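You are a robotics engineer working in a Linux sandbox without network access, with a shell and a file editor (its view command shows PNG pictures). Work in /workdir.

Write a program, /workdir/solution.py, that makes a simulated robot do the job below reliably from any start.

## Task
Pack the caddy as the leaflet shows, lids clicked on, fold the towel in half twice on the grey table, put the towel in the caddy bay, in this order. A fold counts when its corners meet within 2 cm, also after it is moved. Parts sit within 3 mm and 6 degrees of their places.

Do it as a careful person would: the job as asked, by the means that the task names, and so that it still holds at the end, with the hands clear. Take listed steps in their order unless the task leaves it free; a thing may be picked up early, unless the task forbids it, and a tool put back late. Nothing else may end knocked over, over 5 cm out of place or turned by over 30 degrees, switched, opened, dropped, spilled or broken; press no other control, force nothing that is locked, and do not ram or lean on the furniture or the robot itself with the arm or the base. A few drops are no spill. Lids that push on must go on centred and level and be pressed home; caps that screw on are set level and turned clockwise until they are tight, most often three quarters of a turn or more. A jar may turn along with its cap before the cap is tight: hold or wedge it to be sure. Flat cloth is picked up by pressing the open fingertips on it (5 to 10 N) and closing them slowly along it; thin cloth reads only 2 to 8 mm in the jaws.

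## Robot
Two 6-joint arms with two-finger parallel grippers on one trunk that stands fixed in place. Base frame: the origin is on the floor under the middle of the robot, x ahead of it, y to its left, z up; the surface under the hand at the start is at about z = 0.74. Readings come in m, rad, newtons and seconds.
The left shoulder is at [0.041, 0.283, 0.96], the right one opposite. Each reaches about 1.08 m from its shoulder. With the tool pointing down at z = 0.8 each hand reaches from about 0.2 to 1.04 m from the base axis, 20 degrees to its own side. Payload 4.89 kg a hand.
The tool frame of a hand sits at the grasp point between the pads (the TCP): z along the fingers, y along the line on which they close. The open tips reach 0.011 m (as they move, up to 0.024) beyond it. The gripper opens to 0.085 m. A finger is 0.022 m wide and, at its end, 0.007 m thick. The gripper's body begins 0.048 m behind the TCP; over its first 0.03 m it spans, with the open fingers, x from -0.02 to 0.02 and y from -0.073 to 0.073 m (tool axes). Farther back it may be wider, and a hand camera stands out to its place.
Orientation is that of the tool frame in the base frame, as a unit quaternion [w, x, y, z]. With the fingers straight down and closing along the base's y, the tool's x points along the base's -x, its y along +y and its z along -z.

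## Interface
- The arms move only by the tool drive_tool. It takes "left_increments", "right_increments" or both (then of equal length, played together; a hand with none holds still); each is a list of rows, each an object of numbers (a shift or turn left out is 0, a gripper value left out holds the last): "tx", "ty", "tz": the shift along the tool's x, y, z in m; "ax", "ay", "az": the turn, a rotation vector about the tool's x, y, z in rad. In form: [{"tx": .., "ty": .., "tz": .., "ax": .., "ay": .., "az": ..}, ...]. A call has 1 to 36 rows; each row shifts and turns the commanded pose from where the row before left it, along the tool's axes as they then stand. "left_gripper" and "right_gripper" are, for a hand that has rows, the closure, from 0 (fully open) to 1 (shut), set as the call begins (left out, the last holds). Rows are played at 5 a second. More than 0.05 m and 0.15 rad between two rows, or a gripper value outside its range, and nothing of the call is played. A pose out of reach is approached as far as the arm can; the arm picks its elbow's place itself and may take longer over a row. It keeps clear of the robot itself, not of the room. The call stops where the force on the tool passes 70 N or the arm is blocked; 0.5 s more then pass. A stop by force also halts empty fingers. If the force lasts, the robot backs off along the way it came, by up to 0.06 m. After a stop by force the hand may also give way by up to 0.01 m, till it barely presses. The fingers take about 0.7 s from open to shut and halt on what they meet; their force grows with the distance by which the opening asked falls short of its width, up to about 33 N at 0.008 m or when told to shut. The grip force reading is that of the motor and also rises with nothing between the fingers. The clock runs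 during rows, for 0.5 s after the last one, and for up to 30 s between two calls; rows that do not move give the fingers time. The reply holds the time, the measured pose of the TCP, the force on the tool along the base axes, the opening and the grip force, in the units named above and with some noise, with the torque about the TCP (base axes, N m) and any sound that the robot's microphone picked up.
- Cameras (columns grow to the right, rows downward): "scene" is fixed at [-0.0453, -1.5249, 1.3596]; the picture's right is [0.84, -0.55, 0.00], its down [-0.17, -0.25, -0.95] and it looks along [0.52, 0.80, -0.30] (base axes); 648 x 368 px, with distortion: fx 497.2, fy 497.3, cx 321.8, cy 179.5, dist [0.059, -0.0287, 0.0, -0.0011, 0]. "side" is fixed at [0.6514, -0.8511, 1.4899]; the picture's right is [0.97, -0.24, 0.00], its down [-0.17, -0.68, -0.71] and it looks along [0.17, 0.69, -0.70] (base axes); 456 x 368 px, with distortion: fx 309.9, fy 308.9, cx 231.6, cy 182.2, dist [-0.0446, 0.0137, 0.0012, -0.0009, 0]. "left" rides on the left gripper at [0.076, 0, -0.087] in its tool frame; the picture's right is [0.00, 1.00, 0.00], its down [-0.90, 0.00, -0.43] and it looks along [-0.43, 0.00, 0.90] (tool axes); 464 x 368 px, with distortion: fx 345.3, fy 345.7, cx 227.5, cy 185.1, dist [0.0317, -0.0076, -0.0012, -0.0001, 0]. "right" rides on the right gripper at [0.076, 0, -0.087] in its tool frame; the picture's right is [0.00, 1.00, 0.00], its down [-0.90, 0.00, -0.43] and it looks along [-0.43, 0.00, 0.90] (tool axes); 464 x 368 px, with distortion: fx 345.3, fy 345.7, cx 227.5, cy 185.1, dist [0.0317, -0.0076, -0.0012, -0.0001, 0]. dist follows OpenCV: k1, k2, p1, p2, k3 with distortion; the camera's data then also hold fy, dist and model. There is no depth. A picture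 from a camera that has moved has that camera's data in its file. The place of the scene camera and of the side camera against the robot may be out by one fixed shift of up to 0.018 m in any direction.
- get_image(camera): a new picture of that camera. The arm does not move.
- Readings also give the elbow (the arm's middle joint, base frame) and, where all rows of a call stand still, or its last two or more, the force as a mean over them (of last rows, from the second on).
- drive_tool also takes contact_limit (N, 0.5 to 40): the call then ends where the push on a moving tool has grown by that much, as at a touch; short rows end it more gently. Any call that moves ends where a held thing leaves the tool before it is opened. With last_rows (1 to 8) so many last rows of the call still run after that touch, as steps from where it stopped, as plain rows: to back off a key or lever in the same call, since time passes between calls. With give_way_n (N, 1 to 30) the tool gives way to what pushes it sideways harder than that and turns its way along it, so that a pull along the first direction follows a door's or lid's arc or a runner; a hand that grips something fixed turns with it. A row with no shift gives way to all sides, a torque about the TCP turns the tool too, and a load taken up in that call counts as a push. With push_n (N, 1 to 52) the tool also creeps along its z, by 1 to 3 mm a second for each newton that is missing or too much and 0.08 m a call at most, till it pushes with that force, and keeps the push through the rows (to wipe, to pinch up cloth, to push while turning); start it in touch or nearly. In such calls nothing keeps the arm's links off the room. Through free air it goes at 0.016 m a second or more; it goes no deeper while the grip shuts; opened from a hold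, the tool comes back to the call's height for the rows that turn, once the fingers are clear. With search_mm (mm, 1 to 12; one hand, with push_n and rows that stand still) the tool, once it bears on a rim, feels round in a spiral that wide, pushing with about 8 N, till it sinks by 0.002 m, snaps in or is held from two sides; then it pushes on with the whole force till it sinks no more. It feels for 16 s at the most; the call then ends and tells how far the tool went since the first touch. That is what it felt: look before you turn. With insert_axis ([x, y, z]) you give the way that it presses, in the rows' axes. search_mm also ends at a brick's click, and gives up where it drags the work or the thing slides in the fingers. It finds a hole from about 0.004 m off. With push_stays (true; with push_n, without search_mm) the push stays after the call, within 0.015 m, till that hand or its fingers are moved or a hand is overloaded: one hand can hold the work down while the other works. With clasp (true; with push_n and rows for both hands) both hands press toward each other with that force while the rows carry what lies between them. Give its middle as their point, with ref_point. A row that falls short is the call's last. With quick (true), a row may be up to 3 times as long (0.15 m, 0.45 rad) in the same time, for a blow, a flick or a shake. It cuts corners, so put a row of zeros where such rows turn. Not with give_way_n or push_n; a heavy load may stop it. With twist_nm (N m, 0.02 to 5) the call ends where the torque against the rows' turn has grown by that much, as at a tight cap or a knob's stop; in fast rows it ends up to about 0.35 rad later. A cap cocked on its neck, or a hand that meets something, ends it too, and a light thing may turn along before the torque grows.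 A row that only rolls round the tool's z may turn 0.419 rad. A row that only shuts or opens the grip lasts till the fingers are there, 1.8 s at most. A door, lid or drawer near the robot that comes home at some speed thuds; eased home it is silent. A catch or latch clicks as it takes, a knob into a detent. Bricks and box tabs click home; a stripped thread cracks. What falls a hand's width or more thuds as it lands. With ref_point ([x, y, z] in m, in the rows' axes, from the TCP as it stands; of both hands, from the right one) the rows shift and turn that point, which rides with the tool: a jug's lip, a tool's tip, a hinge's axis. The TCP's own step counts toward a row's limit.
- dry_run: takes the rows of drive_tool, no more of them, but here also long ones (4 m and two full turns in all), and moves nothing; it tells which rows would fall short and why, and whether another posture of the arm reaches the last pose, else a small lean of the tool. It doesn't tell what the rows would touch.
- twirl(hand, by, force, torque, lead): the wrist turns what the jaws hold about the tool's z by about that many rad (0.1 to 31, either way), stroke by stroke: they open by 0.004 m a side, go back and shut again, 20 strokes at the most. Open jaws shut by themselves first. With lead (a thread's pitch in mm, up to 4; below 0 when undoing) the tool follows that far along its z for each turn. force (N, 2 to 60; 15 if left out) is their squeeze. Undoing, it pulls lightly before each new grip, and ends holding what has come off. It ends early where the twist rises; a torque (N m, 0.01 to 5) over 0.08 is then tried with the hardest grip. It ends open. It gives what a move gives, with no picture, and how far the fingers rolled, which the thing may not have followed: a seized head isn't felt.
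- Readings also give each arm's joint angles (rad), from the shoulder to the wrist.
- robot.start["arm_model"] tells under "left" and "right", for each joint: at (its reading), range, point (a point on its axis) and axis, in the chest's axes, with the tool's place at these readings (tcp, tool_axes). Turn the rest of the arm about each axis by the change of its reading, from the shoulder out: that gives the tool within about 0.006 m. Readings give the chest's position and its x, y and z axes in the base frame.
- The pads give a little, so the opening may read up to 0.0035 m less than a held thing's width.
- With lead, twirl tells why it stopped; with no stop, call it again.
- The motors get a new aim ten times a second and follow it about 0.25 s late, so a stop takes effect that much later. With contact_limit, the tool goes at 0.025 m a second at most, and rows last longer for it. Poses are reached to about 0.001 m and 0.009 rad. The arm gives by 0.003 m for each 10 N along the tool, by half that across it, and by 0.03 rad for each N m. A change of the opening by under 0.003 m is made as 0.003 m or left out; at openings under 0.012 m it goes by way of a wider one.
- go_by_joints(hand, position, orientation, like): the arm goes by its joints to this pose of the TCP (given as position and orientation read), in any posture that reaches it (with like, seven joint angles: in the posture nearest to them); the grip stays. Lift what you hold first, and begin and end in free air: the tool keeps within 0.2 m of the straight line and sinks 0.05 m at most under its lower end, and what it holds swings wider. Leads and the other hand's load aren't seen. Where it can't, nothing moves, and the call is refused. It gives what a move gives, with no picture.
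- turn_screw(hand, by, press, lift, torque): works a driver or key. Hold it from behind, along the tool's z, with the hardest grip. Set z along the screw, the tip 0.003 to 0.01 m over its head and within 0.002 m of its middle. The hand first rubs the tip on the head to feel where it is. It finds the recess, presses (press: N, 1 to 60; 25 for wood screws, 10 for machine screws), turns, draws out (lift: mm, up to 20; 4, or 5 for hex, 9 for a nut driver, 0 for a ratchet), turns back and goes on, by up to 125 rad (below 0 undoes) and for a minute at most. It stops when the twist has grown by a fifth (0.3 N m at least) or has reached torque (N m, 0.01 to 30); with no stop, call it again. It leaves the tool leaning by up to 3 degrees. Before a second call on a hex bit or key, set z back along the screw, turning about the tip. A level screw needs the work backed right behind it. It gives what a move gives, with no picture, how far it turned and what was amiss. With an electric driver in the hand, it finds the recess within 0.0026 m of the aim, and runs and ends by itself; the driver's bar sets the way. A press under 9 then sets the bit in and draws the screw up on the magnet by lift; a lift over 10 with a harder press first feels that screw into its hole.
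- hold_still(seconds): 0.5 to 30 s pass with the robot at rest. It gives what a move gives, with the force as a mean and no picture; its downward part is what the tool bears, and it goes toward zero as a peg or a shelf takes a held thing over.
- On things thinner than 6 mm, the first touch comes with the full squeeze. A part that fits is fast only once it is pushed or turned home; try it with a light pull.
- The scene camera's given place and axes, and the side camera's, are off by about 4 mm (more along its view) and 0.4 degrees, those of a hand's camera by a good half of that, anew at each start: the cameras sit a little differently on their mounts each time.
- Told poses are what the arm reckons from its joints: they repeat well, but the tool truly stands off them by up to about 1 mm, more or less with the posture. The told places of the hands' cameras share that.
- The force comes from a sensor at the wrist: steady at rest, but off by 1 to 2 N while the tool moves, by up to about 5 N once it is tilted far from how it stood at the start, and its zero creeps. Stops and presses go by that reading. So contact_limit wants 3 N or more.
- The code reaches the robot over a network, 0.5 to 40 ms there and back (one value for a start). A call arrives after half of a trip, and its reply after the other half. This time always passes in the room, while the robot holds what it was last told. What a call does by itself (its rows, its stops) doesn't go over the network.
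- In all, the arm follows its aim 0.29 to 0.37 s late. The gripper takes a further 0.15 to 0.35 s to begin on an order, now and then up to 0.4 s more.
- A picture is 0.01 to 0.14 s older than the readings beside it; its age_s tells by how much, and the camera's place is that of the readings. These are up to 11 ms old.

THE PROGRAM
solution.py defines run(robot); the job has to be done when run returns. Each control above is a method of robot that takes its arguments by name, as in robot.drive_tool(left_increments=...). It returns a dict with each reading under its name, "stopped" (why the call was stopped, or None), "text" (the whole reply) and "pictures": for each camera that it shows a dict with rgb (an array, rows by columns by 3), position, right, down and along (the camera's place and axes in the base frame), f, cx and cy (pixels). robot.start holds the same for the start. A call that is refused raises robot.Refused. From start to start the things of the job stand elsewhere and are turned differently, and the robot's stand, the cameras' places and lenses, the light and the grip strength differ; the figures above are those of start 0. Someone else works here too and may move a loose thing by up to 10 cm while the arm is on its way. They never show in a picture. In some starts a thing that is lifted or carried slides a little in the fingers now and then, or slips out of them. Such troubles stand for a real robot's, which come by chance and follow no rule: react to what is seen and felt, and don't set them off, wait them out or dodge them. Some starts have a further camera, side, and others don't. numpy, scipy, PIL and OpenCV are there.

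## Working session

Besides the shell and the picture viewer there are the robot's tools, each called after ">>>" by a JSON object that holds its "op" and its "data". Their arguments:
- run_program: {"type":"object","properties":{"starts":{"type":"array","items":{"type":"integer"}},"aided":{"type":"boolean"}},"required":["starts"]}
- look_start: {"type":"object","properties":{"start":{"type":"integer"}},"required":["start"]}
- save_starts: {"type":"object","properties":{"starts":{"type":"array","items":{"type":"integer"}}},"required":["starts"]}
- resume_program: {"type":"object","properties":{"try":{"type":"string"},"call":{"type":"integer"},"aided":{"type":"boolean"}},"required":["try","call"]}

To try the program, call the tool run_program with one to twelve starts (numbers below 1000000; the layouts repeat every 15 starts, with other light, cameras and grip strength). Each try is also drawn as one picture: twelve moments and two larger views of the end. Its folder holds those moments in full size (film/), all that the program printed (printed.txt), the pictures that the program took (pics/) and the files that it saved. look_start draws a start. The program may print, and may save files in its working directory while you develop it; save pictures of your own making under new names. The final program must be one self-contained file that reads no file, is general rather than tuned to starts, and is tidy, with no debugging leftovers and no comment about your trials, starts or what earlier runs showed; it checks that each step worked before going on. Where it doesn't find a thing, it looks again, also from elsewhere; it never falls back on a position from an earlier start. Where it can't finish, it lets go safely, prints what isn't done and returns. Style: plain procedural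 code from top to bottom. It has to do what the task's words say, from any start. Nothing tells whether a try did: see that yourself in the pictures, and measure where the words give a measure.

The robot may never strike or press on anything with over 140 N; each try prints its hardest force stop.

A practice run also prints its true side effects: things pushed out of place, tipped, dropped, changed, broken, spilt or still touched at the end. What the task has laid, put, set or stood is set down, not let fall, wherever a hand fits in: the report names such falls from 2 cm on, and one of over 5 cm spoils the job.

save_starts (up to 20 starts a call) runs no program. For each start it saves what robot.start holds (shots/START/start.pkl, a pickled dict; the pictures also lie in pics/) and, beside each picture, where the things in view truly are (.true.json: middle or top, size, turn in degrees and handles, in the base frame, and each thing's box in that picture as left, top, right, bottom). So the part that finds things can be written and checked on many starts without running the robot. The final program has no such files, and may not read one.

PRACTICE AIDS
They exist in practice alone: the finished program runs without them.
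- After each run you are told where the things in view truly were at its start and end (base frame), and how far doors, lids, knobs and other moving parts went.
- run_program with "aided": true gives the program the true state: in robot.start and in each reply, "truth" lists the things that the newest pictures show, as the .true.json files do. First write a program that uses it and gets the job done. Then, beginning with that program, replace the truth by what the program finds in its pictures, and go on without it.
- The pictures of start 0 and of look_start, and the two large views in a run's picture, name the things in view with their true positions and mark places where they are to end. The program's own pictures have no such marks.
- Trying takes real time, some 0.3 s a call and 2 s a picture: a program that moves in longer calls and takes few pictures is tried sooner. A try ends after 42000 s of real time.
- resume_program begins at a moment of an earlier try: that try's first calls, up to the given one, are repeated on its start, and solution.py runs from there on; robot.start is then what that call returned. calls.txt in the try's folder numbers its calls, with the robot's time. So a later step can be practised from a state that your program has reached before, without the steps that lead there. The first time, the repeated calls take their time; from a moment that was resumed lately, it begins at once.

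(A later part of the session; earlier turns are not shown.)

>>> {"op": "run_program", "data": {"starts": [96,97,98,99,100,101,102,103,104,105,106,107], "aided": true}}

```text
start 96: the program ran to its end; ended at 1047 s after 618 calls; force stops 0; side effects: none; picture: runs/022_start96/film.png
truly, at the start (base frame, m): training caddy middle [0.772, -0.348, 0.77], turned -94.0 degrees; caddy divider middle [0.965, -0.274, 0.782], turned -90.0 degrees; caddy divider middle [0.965, -0.31, 0.782], turned -90.0 degrees; caddy divider middle [0.965, -0.346, 0.782], turned -90.0 degrees; black stopwatch middle [0.953, -0.59, 0.75], turned -3.0 degrees; sports bottle middle [1.012, 0.07, 0.81], turned -44.0 degrees; sports bottle middle [0.914, -0.092, 0.81], turned 47.0 degrees; sports bottle middle [0.979, -0.201, 0.81], turned 172.0 degrees; sports bottle middle [0.688, 0.011, 0.81], turned 40.0 degrees; bottle lid middle [0.724, 0.114, 0.757], turned -177.0 degrees; bottle lid middle [0.793, -0.117, 0.757], turned -37.0 degrees; bottle lid middle [0.775, -0.014, 0.757], turned 73.0 degrees; bottle lid middle [0.676, -0.087, 0.757], turned -128.0 degrees; towel middle [0.806, 0.329, 0.756], its own corners [[0.876, 0.424, 0.743], [0.89, 0.267, 0.742], [0.762, 0.206, 0.76], [0.639, 0.424, 0.743]], 43% lying open; caddy bay top [0.74, -0.318, 0.744], turned -94.0 degrees
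truly, at the end (base frame, m): training caddy middle [0.771, -0.349, 0.77], turned -94.0 degrees; caddy divider middle [0.872, -0.26, 0.782], turned -94.0 degrees; caddy divider middle [0.867, -0.328, 0.782], turned -93.0 degrees; caddy divider middle [0.862, -0.396, 0.782], turned -94.0 degrees; black stopwatch middle [0.702, -0.48, 0.754], turned -94.0 degrees; sports bottle middle [0.874, -0.225, 0.814], turned 99.0 degrees; sports bottle middle [0.869, -0.293, 0.814], turned 31.0 degrees; sports bottle middle [0.864, -0.362, 0.814], turned 164.0 degrees; sports bottle middle [0.86, -0.43, 0.814], turned 7.0 degrees; bottle lid middle [0.874, -0.225, 0.889], turned 150.0 degrees; bottle lid middle [0.869, -0.293, 0.889], turned -68.0 degrees; bottle lid middle [0.864, -0.362, 0.889], turned 49.0 degrees; bottle lid middle [0.86, -0.43, 0.889], turned -149.0 degrees; towel middle [0.749, -0.313, 0.758], its own corners [[0.753, -0.392, 0.751], [0.781, -0.428, 0.761], [0.784, -0.422, 0.766], [0.784, -0.431, 0.75]], 26% lying open; grey table top [0.945, -0.075, 0.74], turned -90.0 degrees; caddy bay top [0.738, -0.319, 0.744], turned -94.0 degrees

start 97: the program ran to its end; ended at 765 s after 452 calls; force stops 0; side effects: none; picture: runs/022_start97/film.png
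truly, at the start (base frame, m): training caddy middle [0.775, -0.388, 0.77], turned -90.0 degrees; caddy divider middle [0.965, -0.324, 0.782], turned -90.0 degrees; caddy divider middle [0.965, -0.36, 0.782], turned -90.0 degrees; caddy divider middle [0.965, -0.396, 0.782], turned -90.0 degrees; black stopwatch middle [0.98, -0.552, 0.75], turned 24.0 degrees; sports bottle middle [0.862, -0.067, 0.81], turned -95.0 degrees; sports bottle middle [0.851, 0.055, 0.81], turned 44.0 degrees; sports bottle middle [0.785, -0.167, 0.81], turned -14.0 degrees; sports bottle middle [1.007, -0.167, 0.81], turned -51.0 degrees; bottle lid middle [0.705, -0.159, 0.757], turned 174.0 degrees; bottle lid middle [0.972, -0.04, 0.757], turned 36.0 degrees; bottle lid middle [0.725, 0.085, 0.757], turned 111.0 degrees; bottle lid middle [0.721, -0.075, 0.757], turned -37.0 degrees; towel middle [0.804, 0.278, 0.756], its own corners [[0.889, 0.357, 0.743], [0.885, 0.195, 0.743], [0.785, 0.249, 0.786], [0.657, 0.398, 0.743]], 39% lying open; caddy bay top [0.741, -0.36, 0.744], turned -90.0 degrees
truly, at the end (base frame, m): training caddy middle [0.774, -0.388, 0.77], turned -90.0 degrees; caddy divider middle [0.868, -0.293, 0.782], turned -90.0 degrees; caddy divider middle [0.868, -0.361, 0.782], turned -90.0 degrees; caddy divider middle [0.869, -0.429, 0.782], turned -90.0 degrees; black stopwatch middle [0.715, -0.523, 0.754], turned -90.0 degrees; sports bottle middle [0.868, -0.258, 0.814], turned -109.0 degrees; sports bottle middle [0.868, -0.326, 0.814], turned 21.0 degrees; sports bottle middle [0.87, -0.394, 0.814], turned -23.0 degrees; sports bottle middle [0.868, -0.463, 0.814], turned -59.0 degrees; bottle lid middle [0.868, -0.258, 0.889], turned 149.0 degrees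; bottle lid middle [0.868, -0.326, 0.889], turned 21.0 degrees; bottle lid middle [0.87, -0.394, 0.889], turned 83.0 degrees; bottle lid middle [0.868, -0.463, 0.889], turned -54.0 degrees; towel middle [0.748, -0.359, 0.757], its own corners [[0.81, -0.465, 0.76], [0.797, -0.463, 0.753], [0.8, -0.463, 0.747], [0.801, -0.461, 0.773]], 26% lying open; grey table top [0.945, -0.125, 0.74], turned -90.0 degrees; caddy bay top [0.74, -0.361, 0.744], turned -90.0 degrees

start 98: the program ran to its end; ended at 881 s after 539 calls; force stops 0; side effects: none; picture: runs/022_start98/film.png
truly, at the start (base frame, m): training caddy middle [0.758, -0.419, 0.77], turned -94.0 degrees; caddy divider middle [0.965, -0.374, 0.782], turned -90.0 degrees; caddy divider middle [0.965, -0.41, 0.782], turned -90.0 degrees; caddy divider middle [0.965, -0.446, 0.782], turned -90.0 degrees; black stopwatch middle [0.969, -0.577, 0.75], turned -159.0 degrees; sports bottle middle [1.054, -0.116, 0.81], turned 69.0 degrees; sports bottle middle [0.78, -0.167, 0.81], turned 89.0 degrees; sports bottle middle [0.988, -0.225, 0.81], turned -112.0 degrees; sports bottle middle [0.814, 0.048, 0.81], turned -127.0 degrees; bottle lid middle [1.032, -0.007, 0.757], turned 54.0 degrees; bottle lid middle [0.912, -0.074, 0.757], turned 152.0 degrees; bottle lid middle [0.712, -0.088, 0.757], turned -63.0 degrees; bottle lid middle [0.657, -0.198, 0.757], turned 26.0 degrees; towel middle [0.79, 0.216, 0.757], its own corners [[0.853, 0.314, 0.743], [0.873, 0.16, 0.742], [0.771, 0.123, 0.783], [0.618, 0.298, 0.743]], 41% lying open; grey table top [0.945, -0.175, 0.74], turned -90.0 degrees; caddy bay top [0.726, -0.389, 0.744], turned -94.0 degrees
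truly, at the end (base frame, m): training caddy middle [0.758, -0.418, 0.77], turned -94.0 degrees; caddy divider middle [0.859, -0.33, 0.782], turned -94.0 degrees; caddy divider middle [0.854, -0.397, 0.782], turned -94.0 degrees; caddy divider middle [0.85, -0.465, 0.782], turned -94.0 degrees; black stopwatch middle [0.688, -0.549, 0.754], turned -94.0 degrees; sports bottle middle [0.861, -0.296, 0.814], turned 58.0 degrees; sports bottle middle [0.856, -0.363, 0.814], turned 75.0 degrees; sports bottle middle [0.853, -0.43, 0.814], turned -120.0 degrees; sports bottle middle [0.849, -0.498, 0.814], turned -154.0 degrees; bottle lid middle [0.861, -0.296, 0.889], turned 33.0 degrees; bottle lid middle [0.856, -0.363, 0.889], turned 134.0 degrees; bottle lid middle [0.853, -0.43, 0.889], turned -82.0 degrees; bottle lid middle [0.849, -0.498, 0.889], turned -47.0 degrees; towel middle [0.739, -0.386, 0.756], its own corners [[0.772, -0.493, 0.768], [0.782, -0.495, 0.747], [0.78, -0.494, 0.753], [0.782, -0.501, 0.765]], 27% lying open; grey table top [0.945, -0.175, 0.74], turned -90.0 degrees; caddy bay top [0.726, -0.389, 0.744], turned -94.0 degrees

start 99: the program ran to its end; ended at 740 s after 452 calls; force stops 0; side effects: none; picture: runs/022_start99/film.png
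truly, at the start (base frame, m): training caddy middle [0.75, -0.524, 0.77], turned -89.0 degrees; caddy divider middle [0.965, -0.424, 0.782], turned -90.0 degrees; caddy divider middle [0.965, -0.46, 0.782], turned -90.0 degrees; caddy divider middle [0.965, -0.496, 0.782], turned -90.0 degrees; black stopwatch middle [0.886, -0.768, 0.75], turned 74.0 degrees; sports bottle middle [0.857, -0.064, 0.81], turned 41.0 degrees; sports bottle middle [0.923, -0.272, 0.81], turned -129.0 degrees; sports bottle middle [0.995, -0.119, 0.81], turned -101.0 degrees; sports bottle middle [1.016, 0.011, 0.81], turned -29.0 degrees; bottle lid middle [0.723, -0.012, 0.757], turned -169.0 degrees; bottle lid middle [0.73, -0.138, 0.757], turned 172.0 degrees; bottle lid middle [0.823, -0.276, 0.757], turned -6.0 degrees; bottle lid middle [0.652, -0.223, 0.757], turned -81.0 degrees; towel middle [0.788, 0.179, 0.757], its own corners [[0.855, 0.273, 0.744], [0.87, 0.116, 0.742], [0.766, 0.089, 0.79], [0.622, 0.268, 0.743]], 41% lying open; caddy bay top [0.716, -0.497, 0.744], turned -89.0 degrees
truly, at the end (base frame, m): training caddy middle [0.75, -0.524, 0.77], turned -89.0 degrees; caddy divider middle [0.842, -0.428, 0.782], turned -89.0 degrees; caddy divider middle [0.844, -0.495, 0.782], turned -89.0 degrees; caddy divider middle [0.846, -0.563, 0.782], turned -89.0 degrees; black stopwatch middle [0.692, -0.662, 0.754], turned -88.0 degrees; sports bottle middle [0.841, -0.393, 0.814], turned 27.0 degrees; sports bottle middle [0.843, -0.46, 0.814], turned -129.0 degrees; sports bottle middle [0.846, -0.53, 0.814], turned -109.0 degrees; sports bottle middle [0.846, -0.598, 0.814], turned -47.0 degrees; bottle lid middle [0.841, -0.393, 0.889], turned 171.0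 degrees; bottle lid middle [0.843, -0.46, 0.889], turned 161.0 degrees; bottle lid middle [0.846, -0.53, 0.889], turned -6.0 degrees; bottle lid middle [0.846, -0.598, 0.889], turned -85.0 degrees; towel middle [0.723, -0.496, 0.757], its own corners [[0.785, -0.599, 0.758], [0.775, -0.603, 0.752], [0.778, -0.599, 0.747], [0.774, -0.598, 0.775]], 25% lying open; grey table top [0.945, -0.225, 0.74], turned -90.0 degrees; caddy bay top [0.715, -0.497, 0.744], turned -89.0 degrees

start 100: the program ran to its end; ended at 934 s after 564 calls; force stops 0; side effects: none; picture: runs/022_start100/film.png
truly, at the start (base frame, m): training caddy middle [0.764, -0.369, 0.77], turned -91.0 degrees; caddy divider middle [0.965, -0.274, 0.782], turned -90.0 degrees; caddy divider middle [0.965, -0.31, 0.782], turned -90.0 degrees; caddy divider middle [0.965, -0.346, 0.782], turned -90.0 degrees; black stopwatch middle [0.961, -0.438, 0.75], turned -22.0 degrees; sports bottle middle [0.864, -0.087, 0.81], turned 76.0 degrees; sports bottle middle [0.869, 0.178, 0.81], turned -94.0 degrees; sports bottle middle [1.033, 0.131, 0.81], turned 143.0 degrees; sports bottle middle [0.851, 0.008, 0.81], turned -10.0 degrees; bottle lid middle [0.733, -0.129, 0.757], turned 131.0 degrees; bottle lid middle [0.732, 0.019, 0.757], turned -66.0 degrees; bottle lid middle [0.952, -0.117, 0.757], turned -127.0 degrees; bottle lid middle [0.967, 0.042, 0.757], turned -169.0 degrees; towel middle [0.797, 0.349, 0.756], its own corners [[0.842, 0.454, 0.743], [0.896, 0.293, 0.743], [0.783, 0.316, 0.778], [0.61, 0.401, 0.743]], 42% lying open; grey table top [0.945, -0.075, 0.74], turned -90.0 degrees; caddy bay top [0.731, -0.341, 0.744], turned -91.0 degrees
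truly, at the end (base frame, m): training caddy middle [0.763, -0.369, 0.77], turned -91.0 degrees; caddy divider middle [0.86, -0.276, 0.782], turned -91.0 degrees; caddy divider middle [0.858, -0.343, 0.782], turned -91.0 degrees; caddy divider middle [0.857, -0.411, 0.782], turned -91.0 degrees; black stopwatch middle [0.7, -0.503, 0.754], turned -91.0 degrees; sports bottle middle [0.861, -0.241, 0.814], turned 61.0 degrees; sports bottle middle [0.858, -0.309, 0.814], turned -124.0 degrees; sports bottle middle [0.857, -0.376, 0.814], turned 115.0 degrees; sports bottle middle [0.857, -0.447, 0.814], turned -31.0 degrees; bottle lid middle [0.861, -0.241, 0.889], turned 117.0 degrees; bottle lid middle [0.858, -0.309, 0.889], turned -92.0 degrees; bottle lid middle [0.857, -0.376, 0.889], turned -139.0 degrees; bottle lid middle [0.857, -0.447, 0.889], turned 170.0 degrees; towel middle [0.741, -0.339, 0.757], its own corners [[0.8, -0.446, 0.758], [0.788, -0.443, 0.752], [0.788, -0.444, 0.747], [0.791, -0.446, 0.769]], 27% lying open; grey table top [0.945, -0.075, 0.74], turned -90.0 degrees; caddy bay top [0.73, -0.341, 0.744], turned -91.0 degrees

start 101: the program ran to its end; ended at 865 s after 514 calls; force stops 0; side effects: none; picture: runs/022_start101/film.png
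truly, at the start (base frame, m): training caddy middle [0.778, -0.333, 0.77], turned -88.0 degrees; caddy divider middle [0.965, -0.224, 0.782], turned -90.0 degrees; caddy divider middle [0.965, -0.26, 0.782], turned -90.0 degrees; caddy divider middle [0.965, -0.296, 0.782], turned -90.0 degrees; black stopwatch middle [0.886, -0.586, 0.75], turned -71.0 degrees; sports bottle middle [0.977, -0.112, 0.81], turned -65.0 degrees; sports bottle middle [0.662, 0.051, 0.81], turned -147.0 degrees; sports bottle middle [0.831, 0.045, 0.81], turned -83.0 degrees; sports bottle middle [0.963, 0.119, 0.81], turned -25.0 degrees; bottle lid middle [0.842, 0.18, 0.757], turned 168.0 degrees; bottle lid middle [0.788, -0.094, 0.757], turned -141.0 degrees; bottle lid middle [0.693, 0.184, 0.757], turned -128.0 degrees; bottle lid middle [0.879, -0.054, 0.757], turned 169.0 degrees; towel middle [0.835, 0.397, 0.757], its own corners [[0.86, 0.486, 0.743], [0.942, 0.344, 0.746], [0.829, 0.284, 0.783], [0.651, 0.443, 0.743]], 40% lying open; grey table top [0.945, -0.025, 0.74], turned -90.0 degrees; caddy bay top [0.743, -0.307, 0.744], turned -88.0 degrees
truly, at the end (base frame, m): training caddy middle [0.777, -0.334, 0.77], turned -88.0 degrees; caddy divider middle [0.869, -0.235, 0.782], turned -88.0 degrees; caddy divider middle [0.87, -0.303, 0.782], turned -88.0 degrees; caddy divider middle [0.873, -0.371, 0.782], turned -88.0 degrees; black stopwatch middle [0.722, -0.472, 0.754], turned -88.0 degrees; sports bottle middle [0.867, -0.201, 0.814], turned -75.0 degrees; sports bottle middle [0.868, -0.268, 0.814], turned -175.0 degrees; sports bottle middle [0.872, -0.337, 0.814], turned -105.0 degrees; sports bottle middle [0.873, -0.406, 0.814], turned -41.0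 degrees; bottle lid middle [0.867, -0.201, 0.889], turned 137.0 degrees; bottle lid middle [0.868, -0.268, 0.889], turned -154.0 degrees; bottle lid middle [0.872, -0.337, 0.889], turned -162.0 degrees; bottle lid middle [0.873, -0.406, 0.889], turned 156.0 degrees; towel middle [0.752, -0.305, 0.757], its own corners [[0.799, -0.413, 0.769], [0.803, -0.408, 0.747], [0.801, -0.41, 0.752], [0.806, -0.416, 0.762]], 26% lying open; grey table top [0.945, -0.025, 0.74], turned -90.0 degrees; caddy bay top [0.742, -0.307, 0.744], turned -88.0 degrees

start 102: the program ran to its end; ended at 1069 s after 618 calls; force stops 0; side effects: tc towel is still touched; picture: runs/022_start102/film.png
truly, at the start (base frame, m): training caddy middle [0.761, -0.395, 0.77], turned -84.0 degrees; caddy divider middle [0.965, -0.224, 0.782], turned -90.0 degrees; caddy divider middle [0.965, -0.26, 0.782], turned -90.0 degrees; caddy divider middle [0.965, -0.296, 0.782], turned -90.0 degrees; black stopwatch middle [0.972, -0.38, 0.75], turned -154.0 degrees; sports bottle middle [0.725, -0.128, 0.81], turned -108.0 degrees; sports bottle middle [0.799, -0.015, 0.81], turned 115.0 degrees; sports bottle middle [1.038, -0.076, 0.81], turned 89.0 degrees; sports bottle middle [0.92, -0.006, 0.81], turned 98.0 degrees; bottle lid middle [0.878, 0.157, 0.757], turned -149.0 degrees; bottle lid middle [0.732, 0.133, 0.757], turned -67.0 degrees; bottle lid middle [0.675, -0.007, 0.757], turned -171.0 degrees; bottle lid middle [0.897, -0.099, 0.757], turned 44.0 degrees; towel middle [0.859, 0.318, 0.756], its own corners [[0.93, 0.416, 0.743], [0.938, 0.256, 0.743], [0.853, 0.263, 0.773], [0.692, 0.411, 0.743]], 41% lying open; grey table top [0.945, -0.025, 0.74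], turned -90.0 degrees; caddy bay top [0.724, -0.372, 0.744], turned -84.0 degrees
truly, at the end (base frame, m): training caddy middle [0.758, -0.397, 0.77], turned -84.0 degrees; caddy divider middle [0.842, -0.291, 0.782], turned -84.0 degrees; caddy divider middle [0.849, -0.359, 0.782], turned -84.0 degrees; caddy divider middle [0.857, -0.426, 0.782], turned -84.0 degrees; black stopwatch middle [0.713, -0.538, 0.754], turned -84.0 degrees; sports bottle middle [0.838, -0.258, 0.814], turned -115.0 degrees; sports bottle middle [0.846, -0.325, 0.814], turned 102.0 degrees; sports bottle middle [0.855, -0.393, 0.814], turned 83.0 degrees; sports bottle middle [0.859, -0.46, 0.814], turned 86.0 degrees; bottle lid middle [0.838, -0.258, 0.889], turned -174.0 degrees; bottle lid middle [0.846, -0.325, 0.889], turned -93.0 degrees; bottle lid middle [0.855, -0.393, 0.889], turned 173.0 degrees; bottle lid middle [0.859, -0.46, 0.889], turned 37.0 degrees; towel middle [0.754, 0.222, 0.75], its own corners [[0.722, 0.03, 0.743], [0.722, 0.135, 0.743], [0.864, 0.417, 0.743], [0.893, 0.247, 0.743]], 51% lying open; grey table top [0.945, -0.025, 0.74], turned -90.0 degrees; caddy bay top [0.722, -0.373, 0.744], turned -84.0 degrees

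start 103: the program ran to its end; ended at 774 s after 482 calls; force stops 0; side effects: none; picture: runs/022_start103/film.png
truly, at the start (base frame, m): training caddy middle [0.767, -0.477, 0.77], turned -89.0 degrees; caddy divider middle [0.965, -0.424, 0.782], turned -90.0 degrees; caddy divider middle [0.965, -0.46, 0.782], turned -90.0 degrees; caddy divider middle [0.965, -0.496, 0.782], turned -90.0 degrees; black stopwatch middle [0.902, -0.708, 0.75], turned 11.0 degrees; sports bottle middle [0.904, -0.064, 0.81], turned 96.0 degrees; sports bottle middle [0.861, -0.235, 0.81], turned -55.0 degrees; sports bottle middle [0.701, -0.241, 0.81], turned 72.0 degrees; sports bottle middle [0.947, -0.193, 0.81], turned -88.0 degrees; bottle lid middle [0.777, -0.143, 0.757], turned 144.0 degrees; bottle lid middle [0.98, -0.276, 0.757], turned -65.0 degrees; bottle lid middle [0.669, -0.055, 0.757], turned -155.0 degrees; bottle lid middle [0.802, -0.037, 0.757], turned -94.0 degrees; towel middle [0.823, 0.186, 0.758], its own corners [[0.888, 0.278, 0.743], [0.902, 0.121, 0.743], [0.806, 0.122, 0.809], [0.656, 0.267, 0.743]], 39% lying open; grey table top [0.945, -0.225, 0.74], turned -90.0 degrees; caddy bay top [0.732, -0.45, 0.744], turned -89.0 degrees
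truly, at the end (base frame, m): training caddy middle [0.766, -0.478, 0.77], turned -89.0 degrees; caddy divider middle [0.861, -0.381, 0.782], turned -89.0 degrees; caddy divider middle [0.86, -0.449, 0.782], turned -89.0 degrees; caddy divider middle [0.862, -0.517, 0.782], turned -89.0 degrees; black stopwatch middle [0.709, -0.614, 0.754], turned -90.0 degrees; sports bottle middle [0.86, -0.346, 0.814], turned 81.0 degrees; sports bottle middle [0.862, -0.415, 0.814], turned -59.0 degrees; sports bottle middle [0.861, -0.483, 0.814], turned 69.0 degrees; sports bottle middle [0.863, -0.551, 0.814], turned -94.0 degrees; bottle lid middle [0.86, -0.346, 0.889], turned 133.0 degrees; bottle lid middle [0.862, -0.415, 0.889], turned -65.0 degrees; bottle lid middle [0.861, -0.483, 0.889], turned -175.0 degrees; bottle lid middle [0.863, -0.551, 0.889], turned -110.0 degrees; towel middle [0.742, -0.45, 0.757], its own corners [[0.795, -0.559, 0.761], [0.788, -0.555, 0.754], [0.789, -0.557, 0.747], [0.792, -0.552, 0.776]], 26% lying open; grey table top [0.945, -0.225, 0.74], turned -90.0 degrees; caddy bay top [0.732, -0.45, 0.744], turned -89.0 degrees

start 104: the program ran to its end; ended at 1133 s after 709 calls; force stops 0; side effects: tc towel is still touched; picture: runs/022_start104/film.png
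truly, at the start (base frame, m): training caddy middle [0.757, -0.336, 0.77], turned -88.0 degrees; caddy divider middle [0.965, -0.274, 0.782], turned -90.0 degrees; caddy divider middle [0.965, -0.31, 0.782], turned -90.0 degrees; caddy divider middle [0.965, -0.346, 0.782], turned -90.0 degrees; black stopwatch middle [0.973, -0.444, 0.75], turned 143.0 degrees; sports bottle middle [1.017, -0.046, 0.81], turned -141.0 degrees; sports bottle middle [0.729, -0.088, 0.81], turned -31.0 degrees; sports bottle middle [0.828, -0.101, 0.81], turned 156.0 degrees; sports bottle middle [0.698, 0.025, 0.81], turned 102.0 degrees; bottle lid middle [0.998, 0.133, 0.757], turned 96.0 degrees; bottle lid middle [0.965, -0.192, 0.757], turned 130.0 degrees; bottle lid middle [0.908, 0.124, 0.757], turned 125.0 degrees; bottle lid middle [0.823, 0.002, 0.757], turned -69.0 degrees; towel middle [0.798, 0.34, 0.756], its own corners [[0.865, 0.443, 0.743], [0.878, 0.291, 0.742], [0.72, 0.183, 0.743], [0.653, 0.434, 0.743]], 41% lying open; grey table top [0.945, -0.075, 0.74], turned -90.0 degrees; caddy bay top [0.723, -0.31, 0.744], turned -88.0 degrees
truly, at the end (base frame, m): training caddy middle [0.757, -0.335, 0.77], turned -88.0 degrees; caddy divider middle [0.848, -0.237, 0.782], turned -89.0 degrees; caddy divider middle [0.851, -0.305, 0.782], turned -89.0 degrees; caddy divider middle [0.852, -0.373, 0.782], turned -88.0 degrees; black stopwatch middle [0.7, -0.472, 0.754], turned -88.0 degrees; sports bottle middle [0.849, -0.202, 0.814], turned -154.0 degrees; sports bottle middle [0.851, -0.271, 0.814], turned -46.0 degrees; sports bottle middle [0.852, -0.339, 0.814], turned 145.0 degrees; sports bottle middle [0.852, -0.408, 0.814], turned 74.0 degrees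; bottle lid middle [0.849, -0.202, 0.889], turned 87.0 degrees; bottle lid middle [0.851, -0.271, 0.889], turned 128.0 degrees; bottle lid middle [0.852, -0.339, 0.889], turned 98.0 degrees; bottle lid middle [0.852, -0.408, 0.889], turned -78.0 degrees; towel middle [0.679, 0.075, 0.747], its own corners [[0.58, -0.061, 0.736], [0.59, 0.206, 0.769], [0.611, 0.201, 0.764], [0.572, -0.057, 0.749]], 50% lying open; grey table top [0.945, -0.075, 0.74], turned -90.0 degrees; caddy bay top [0.722, -0.309, 0.744], turned -88.0 degrees

start 105: the program ran to its end; ended at 785 s after 487 calls; force stops 0; side effects: none; picture: runs/022_start105/film.png
truly, at the start (base frame, m): training caddy middle [0.761, -0.401, 0.77], turned -96.0 degrees; caddy divider middle [0.965, -0.324, 0.782], turned -90.0 degrees; caddy divider middle [0.965, -0.36, 0.782], turned -90.0 degrees; caddy divider middle [0.965, -0.396, 0.782], turned -90.0 degrees; black stopwatch middle [0.979, -0.491, 0.75], turned 51.0 degrees; sports bottle middle [0.974, -0.049, 0.81], turned -85.0 degrees; sports bottle middle [0.888, 0.075, 0.81], turned -27.0 degrees; sports bottle middle [0.688, -0.097, 0.81], turned 63.0 degrees; sports bottle middle [0.865, -0.153, 0.81], turned 165.0 degrees; bottle lid middle [0.695, 0.067, 0.757], turned -177.0 degrees; bottle lid middle [0.953, -0.162, 0.757], turned 137.0 degrees; bottle lid middle [0.793, 0.036, 0.757], turned -35.0 degrees; bottle lid middle [0.786, -0.068, 0.757], turned 29.0 degrees; towel middle [0.829, 0.267, 0.755], its own corners [[0.889, 0.351, 0.743], [0.908, 0.199, 0.743], [0.805, 0.199, 0.796], [0.671, 0.371, 0.743]], 42% lying open; grey table top [0.945, -0.125, 0.74], turned -90.0 degrees; caddy bay top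 [0.73, -0.37, 0.744], turned -96.0 degrees
truly, at the end (base frame, m): training caddy middle [0.761, -0.4, 0.77], turned -97.0 degrees; caddy divider middle [0.867, -0.316, 0.782], turned -97.0 degrees; caddy divider middle [0.859, -0.383, 0.782], turned -97.0 degrees; caddy divider middle [0.851, -0.45, 0.782], turned -97.0 degrees; black stopwatch middle [0.687, -0.527, 0.754], turned -97.0 degrees; sports bottle middle [0.871, -0.282, 0.814], turned -105.0 degrees; sports bottle middle [0.862, -0.349, 0.814], turned -56.0 degrees; sports bottle middle [0.855, -0.417, 0.814], turned 39.0 degrees; sports bottle middle [0.847, -0.484, 0.814], turned 149.0 degrees; bottle lid middle [0.871, -0.282, 0.889], turned 148.0 degrees; bottle lid middle [0.862, -0.349, 0.889], turned 122.0 degrees; bottle lid middle [0.855, -0.417, 0.889], turned -64.0 degrees; bottle lid middle [0.847, -0.484, 0.889], turned 6.0 degrees; towel middle [0.744, -0.367, 0.757], its own corners [[0.777, -0.485, 0.758], [0.783, -0.476, 0.753], [0.782, -0.478, 0.747], [0.775, -0.477, 0.772]], 26% lying open; grey table top [0.945, -0.125, 0.74], turned -90.0 degrees; caddy bay top [0.731, -0.368, 0.744], turned -97.0 degrees

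start 106: the program ran to its end; ended at 855 s after 479 calls; force stops 0; side effects: none; picture: runs/022_start106/film.png
truly, at the start (base frame, m): training caddy middle [0.761, -0.446, 0.77], turned -94.0 degrees; caddy divider middle [0.965, -0.374, 0.782], turned -90.0 degrees; caddy divider middle [0.965, -0.41, 0.782], turned -90.0 degrees; caddy divider middle [0.965, -0.446, 0.782], turned -90.0 degrees; black stopwatch middle [0.99, -0.565, 0.75], turned 61.0 degrees; sports bottle middle [1.068, 0.044, 0.81], turned -91.0 degrees; sports bottle middle [1.015, -0.298, 0.81], turned 11.0 degrees; sports bottle middle [0.755, 0.022, 0.81], turned 39.0 degrees; sports bottle middle [0.969, -0.031, 0.81], turned -19.0 degrees; bottle lid middle [0.688, -0.178, 0.757], turned 40.0 degrees; bottle lid middle [0.868, -0.135, 0.757], turned -15.0 degrees; bottle lid middle [0.775, -0.079, 0.757], turned 149.0 degrees; bottle lid middle [0.829, -0.22, 0.757], turned -128.0 degrees; towel middle [0.798, 0.245, 0.756], its own corners [[0.873, 0.335, 0.746], [0.881, 0.179, 0.743], [0.746, 0.131, 0.762], [0.642, 0.351, 0.743]], 42% lying open; grey table top [0.945, -0.175, 0.74], turned -90.0 degrees; caddy bay top [0.729, -0.416, 0.744], turned -94.0 degrees
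truly, at the end (base frame, m): training caddy middle [0.761, -0.446, 0.77], turned -94.0 degrees; caddy divider middle [0.864, -0.358, 0.782], turned -94.0 degrees; caddy divider middle [0.858, -0.426, 0.782], turned -95.0 degrees; caddy divider middle [0.853, -0.493, 0.782], turned -94.0 degrees; black stopwatch middle [0.692, -0.576, 0.754], turned -94.0 degrees; sports bottle middle [0.866, -0.325, 0.814], turned -114.0 degrees; sports bottle middle [0.86, -0.392, 0.814], turned 7.0 degrees; sports bottle middle [0.857, -0.46, 0.814], turned 11.0 degrees; sports bottle middle [0.85, -0.527, 0.814], turned -37.0 degrees; bottle lid middle [0.866, -0.325, 0.889], turned 25.0 degrees; bottle lid middle [0.86, -0.392, 0.889], turned -26.0 degrees; bottle lid middle [0.857, -0.46, 0.889], turned 128.0 degrees; bottle lid middle [0.85, -0.527, 0.889], turned -91.0 degrees; towel middle [0.739, -0.413, 0.756], its own corners [[0.771, -0.522, 0.764], [0.777, -0.527, 0.747], [0.782, -0.522, 0.753], [0.782, -0.529, 0.76]], 27% lying open; grey table top [0.945, -0.175, 0.74], turned -90.0 degrees; caddy bay top [0.73, -0.416, 0.744], turned -94.0 degrees

start 107: the program ran to its end; ended at 824 s after 471 calls; force stops 0; side effects: none; picture: runs/022_start107/film.png
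truly, at the start (base frame, m): training caddy middle [0.769, -0.433, 0.77], turned -94.0 degrees; caddy divider middle [0.965, -0.324, 0.782], turned -90.0 degrees; caddy divider middle [0.965, -0.36, 0.782], turned -90.0 degrees; caddy divider middle [0.965, -0.396, 0.782], turned -90.0 degrees; black stopwatch middle [0.969, -0.593, 0.75], turned -96.0 degrees; sports bottle middle [0.823, 0.06, 0.81], turned 23.0 degrees; sports bottle middle [0.989, -0.078, 0.81], turned 22.0 degrees; sports bottle middle [0.656, -0.039, 0.81], turned -32.0 degrees; sports bottle middle [1.054, 0.056, 0.81], turned 107.0 degrees; bottle lid middle [0.668, 0.046, 0.757], turned 158.0 degrees; bottle lid middle [0.77, -0.057, 0.757], turned -74.0 degrees; bottle lid middle [0.918, -0.17, 0.757], turned -143.0 degrees; bottle lid middle [0.69, -0.134, 0.757], turned -141.0 degrees; towel middle [0.854, 0.268, 0.756], its own corners [[0.921, 0.364, 0.743], [0.934, 0.206, 0.743], [0.834, 0.229, 0.787], [0.688, 0.36, 0.743]], 41% lying open; grey table top [0.945, -0.125, 0.74], turned -90.0 degrees; caddy bay top [0.737, -0.403, 0.744], turned -94.0 degrees
truly, at the end (base frame, m): training caddy middle [0.767, -0.432, 0.77], turned -94.0 degrees; caddy divider middle [0.869, -0.343, 0.782], turned -94.0 degrees; caddy divider middle [0.864, -0.411, 0.782], turned -94.0 degrees; caddy divider middle [0.859, -0.479, 0.782], turned -94.0 degrees; black stopwatch middle [0.697, -0.564, 0.754], turned -94.0 degrees; sports bottle middle [0.872, -0.309, 0.814], turned -4.0 degrees; sports bottle middle [0.866, -0.377, 0.814], turned 6.0 degrees; sports bottle middle [0.862, -0.444, 0.814], turned -58.0 degrees; sports bottle middle [0.857, -0.512, 0.814], turned 79.0 degrees;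 bottle lid middle [0.872, -0.309, 0.889], turned 125.0 degrees; bottle lid middle [0.866, -0.377, 0.889], turned -96.0 degrees; bottle lid middle [0.862, -0.444, 0.889], turned -155.0 degrees; bottle lid middle [0.857, -0.512, 0.889], turned -159.0 degrees; towel middle [0.748, -0.401, 0.757], its own corners [[0.796, -0.511, 0.76], [0.791, -0.509, 0.754], [0.791, -0.509, 0.747], [0.789, -0.508, 0.776]], 26% lying open; grey table top [0.945, -0.125, 0.74], turned -90.0 degrees; caddy bay top [0.735, -0.402, 0.744], turned -94.0 degrees
```

```bash
cd /workdir; python3 t_q.py 022; for s in $(seq 96 107); do echo "== $s"; grep -h "Trying again\|PACKED\|CAP\|Not done\|Stopped\|wall" runs/022_start$s/log.txt | grep -v "stops so far" | cut -c1-150; done
```

```text
022_start100 f1 dR 2 dL 1 | clasp 3rd 19 top 19 | over tip -25 u[-1,-11,-3] | op u[-2,-13,1] | fo u[-2,-7,6] v[9,7,3] | end u[0,12,3] v[-1,2,2]
022_start101 f1 dR 2 dL -2 | clasp 3rd 15 top 15 | over tip -28 u[-1,-19,-8] | op u[-1,1,10] | fo u[-1,-2,8] v[5,15,6] | end u[-2,3,-4] v[2,8,5]
022_start102 f1 dR 7 dL 2 | clasp 3rd 20 top 16 | over tip -26 u[-7,-11,-7] | op u[-6,-9,-2] | fo u[-7,12,0] v[14,6,5] | end u[-13,10,-6] v[6,-7,-16]
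022_start103 f1 dR 1 dL -1 | clasp 3rd 17 top 16 | over tip -26 u[-1,-14,-6] | op u[-1,-14,-1] | fo u[-1,-6,7] v[11,11,2] | end u[-1,6,3] v[-2,2,-5]
022_start105 f1 dR -2 dL -4 | clasp 3rd 12 top 15 | over tip -28 u[1,-20,-8] | op u[1,-12,1] | fo u[2,-11,1] v[7,12,1] | end u[1,-5,-7] v[-2,7,-1]
022_start106 f1 dR -2 dL -9 | clasp 3rd 10 top 17 | over tip -28 u[1,-23,-6] | op u[2,-10,0] | fo u[2,4,-1] v[4,14,7] | end u[5,5,-6] v[-5,2,-5]
022_start107 f1 dR 3 dL -1 | clasp 3rd 17 top 14 | over tip -25 u[-3,-12,-8] | op u[-2,-13,-1] | fo u[-2,-8,5] v[6,5,1] | end u[0,5,-2] v[0,2,-1]
022_start96 f1 dR 33 dL -3 | clasp 3rd 16 top 18 | over tip -26 u[-32,-14,-7] | op u[-33,0,6] | fo u[-33,-1,3] v[-18,7,2] | end u[-31,-3,0] v[-39,-3,-9]
022_start97 f1 dR 5 dL 0 | clasp 3rd 18 top 17 | over tip -26 u[-4,-12,-5] | op u[-5,-11,-1] | fo u[-4,-3,7] v[9,6,-2] | end u[-3,10,1] v[0,2,-2]
022_start98 f1 dR 1 dL -6 | clasp 3rd 11 top 13 | over tip -30 u[-2,-26,-12] | op u[-1,-16,-3] | fo u[-1,-8,1] v[1,10,0] | end u[-2,0,-10] v[-1,6,-2]
022_start99 f1 dR 7 dL 1 | clasp 3rd 18 top 14 | over tip -28 u[-7,-14,-10] | op u[-6,-15,-3] | fo u[-7,-9,3] v[8,4,-3] | end u[-3,7,-4] v[4,0,-1]
== 96
[ 263.5 c150] Trying again: the red bottle slipped out of the fingers
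[ 648.5 c373] PACKED
[ 822.2 c479] Trying again: the towel doesn't lie open
[1046.6 c618] wall 5081.7284
== 97
[ 541.5 c313] PACKED
[ 764.8 c452] wall 3440.2902
== 98
[  42.1 c29] Trying again: the grey divider slipped out of the fingers
[ 599.7 c361] PACKED
[ 880.6 c539] wall 3872.0574
== 99
[ 521.8 c313] PACKED
[ 740.0 c452] wall 3466.7727
== 100
[ 587.0 c345] PACKED
[ 933.9 c564] wall 4453.9910
== 101
[ 274.9 c162] Trying again: the orange bottle slipped out of the fingers
[ 574.7 c336] PACKED
[ 865.4 c514] wall 3914.9823
== 102
[ 541.3 c309] Trying again: the black stopwatch slipped out of the fingers
[ 609.1 c346] PACKED
[ 834.5 c485] Trying again: the towel's corners don't meet
[1011.7 c581] Trying again: can't make out a short side of the towel
[1069.4 c618] CAP reached
[1069.4 c618] wall 5174.6171
== 103
[  41.3 c29] Trying again: the grey divider slipped out of the fingers
[ 550.8 c343] PACKED
[ 773.9 c482] wall 3537.4922
== 104
[ 492.9 c302] Trying again: the red lid slipped out of the fingers
[ 671.7 c418] PACKED
[ 900.0 c562] Trying again: a corner of the towel isn't square
[1132.9 c709] CAP reached
[1132.9 c709] wall 5400.3873
== 105
[  41.1 c29] Trying again: the grey divider slipped out of the fingers
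[ 121.1 c79] Trying again: the grey divider slipped out of the fingers
[ 565.7 c347] PACKED
[ 785.1 c487] wall 3581.7974
== 106
[ 538.6 c289] PACKED
[ 854.6 c479] wall 3930.5892
== 107
[ 573.1 c317] PACKED
[ 824.4 c471] wall 3783.0033
```

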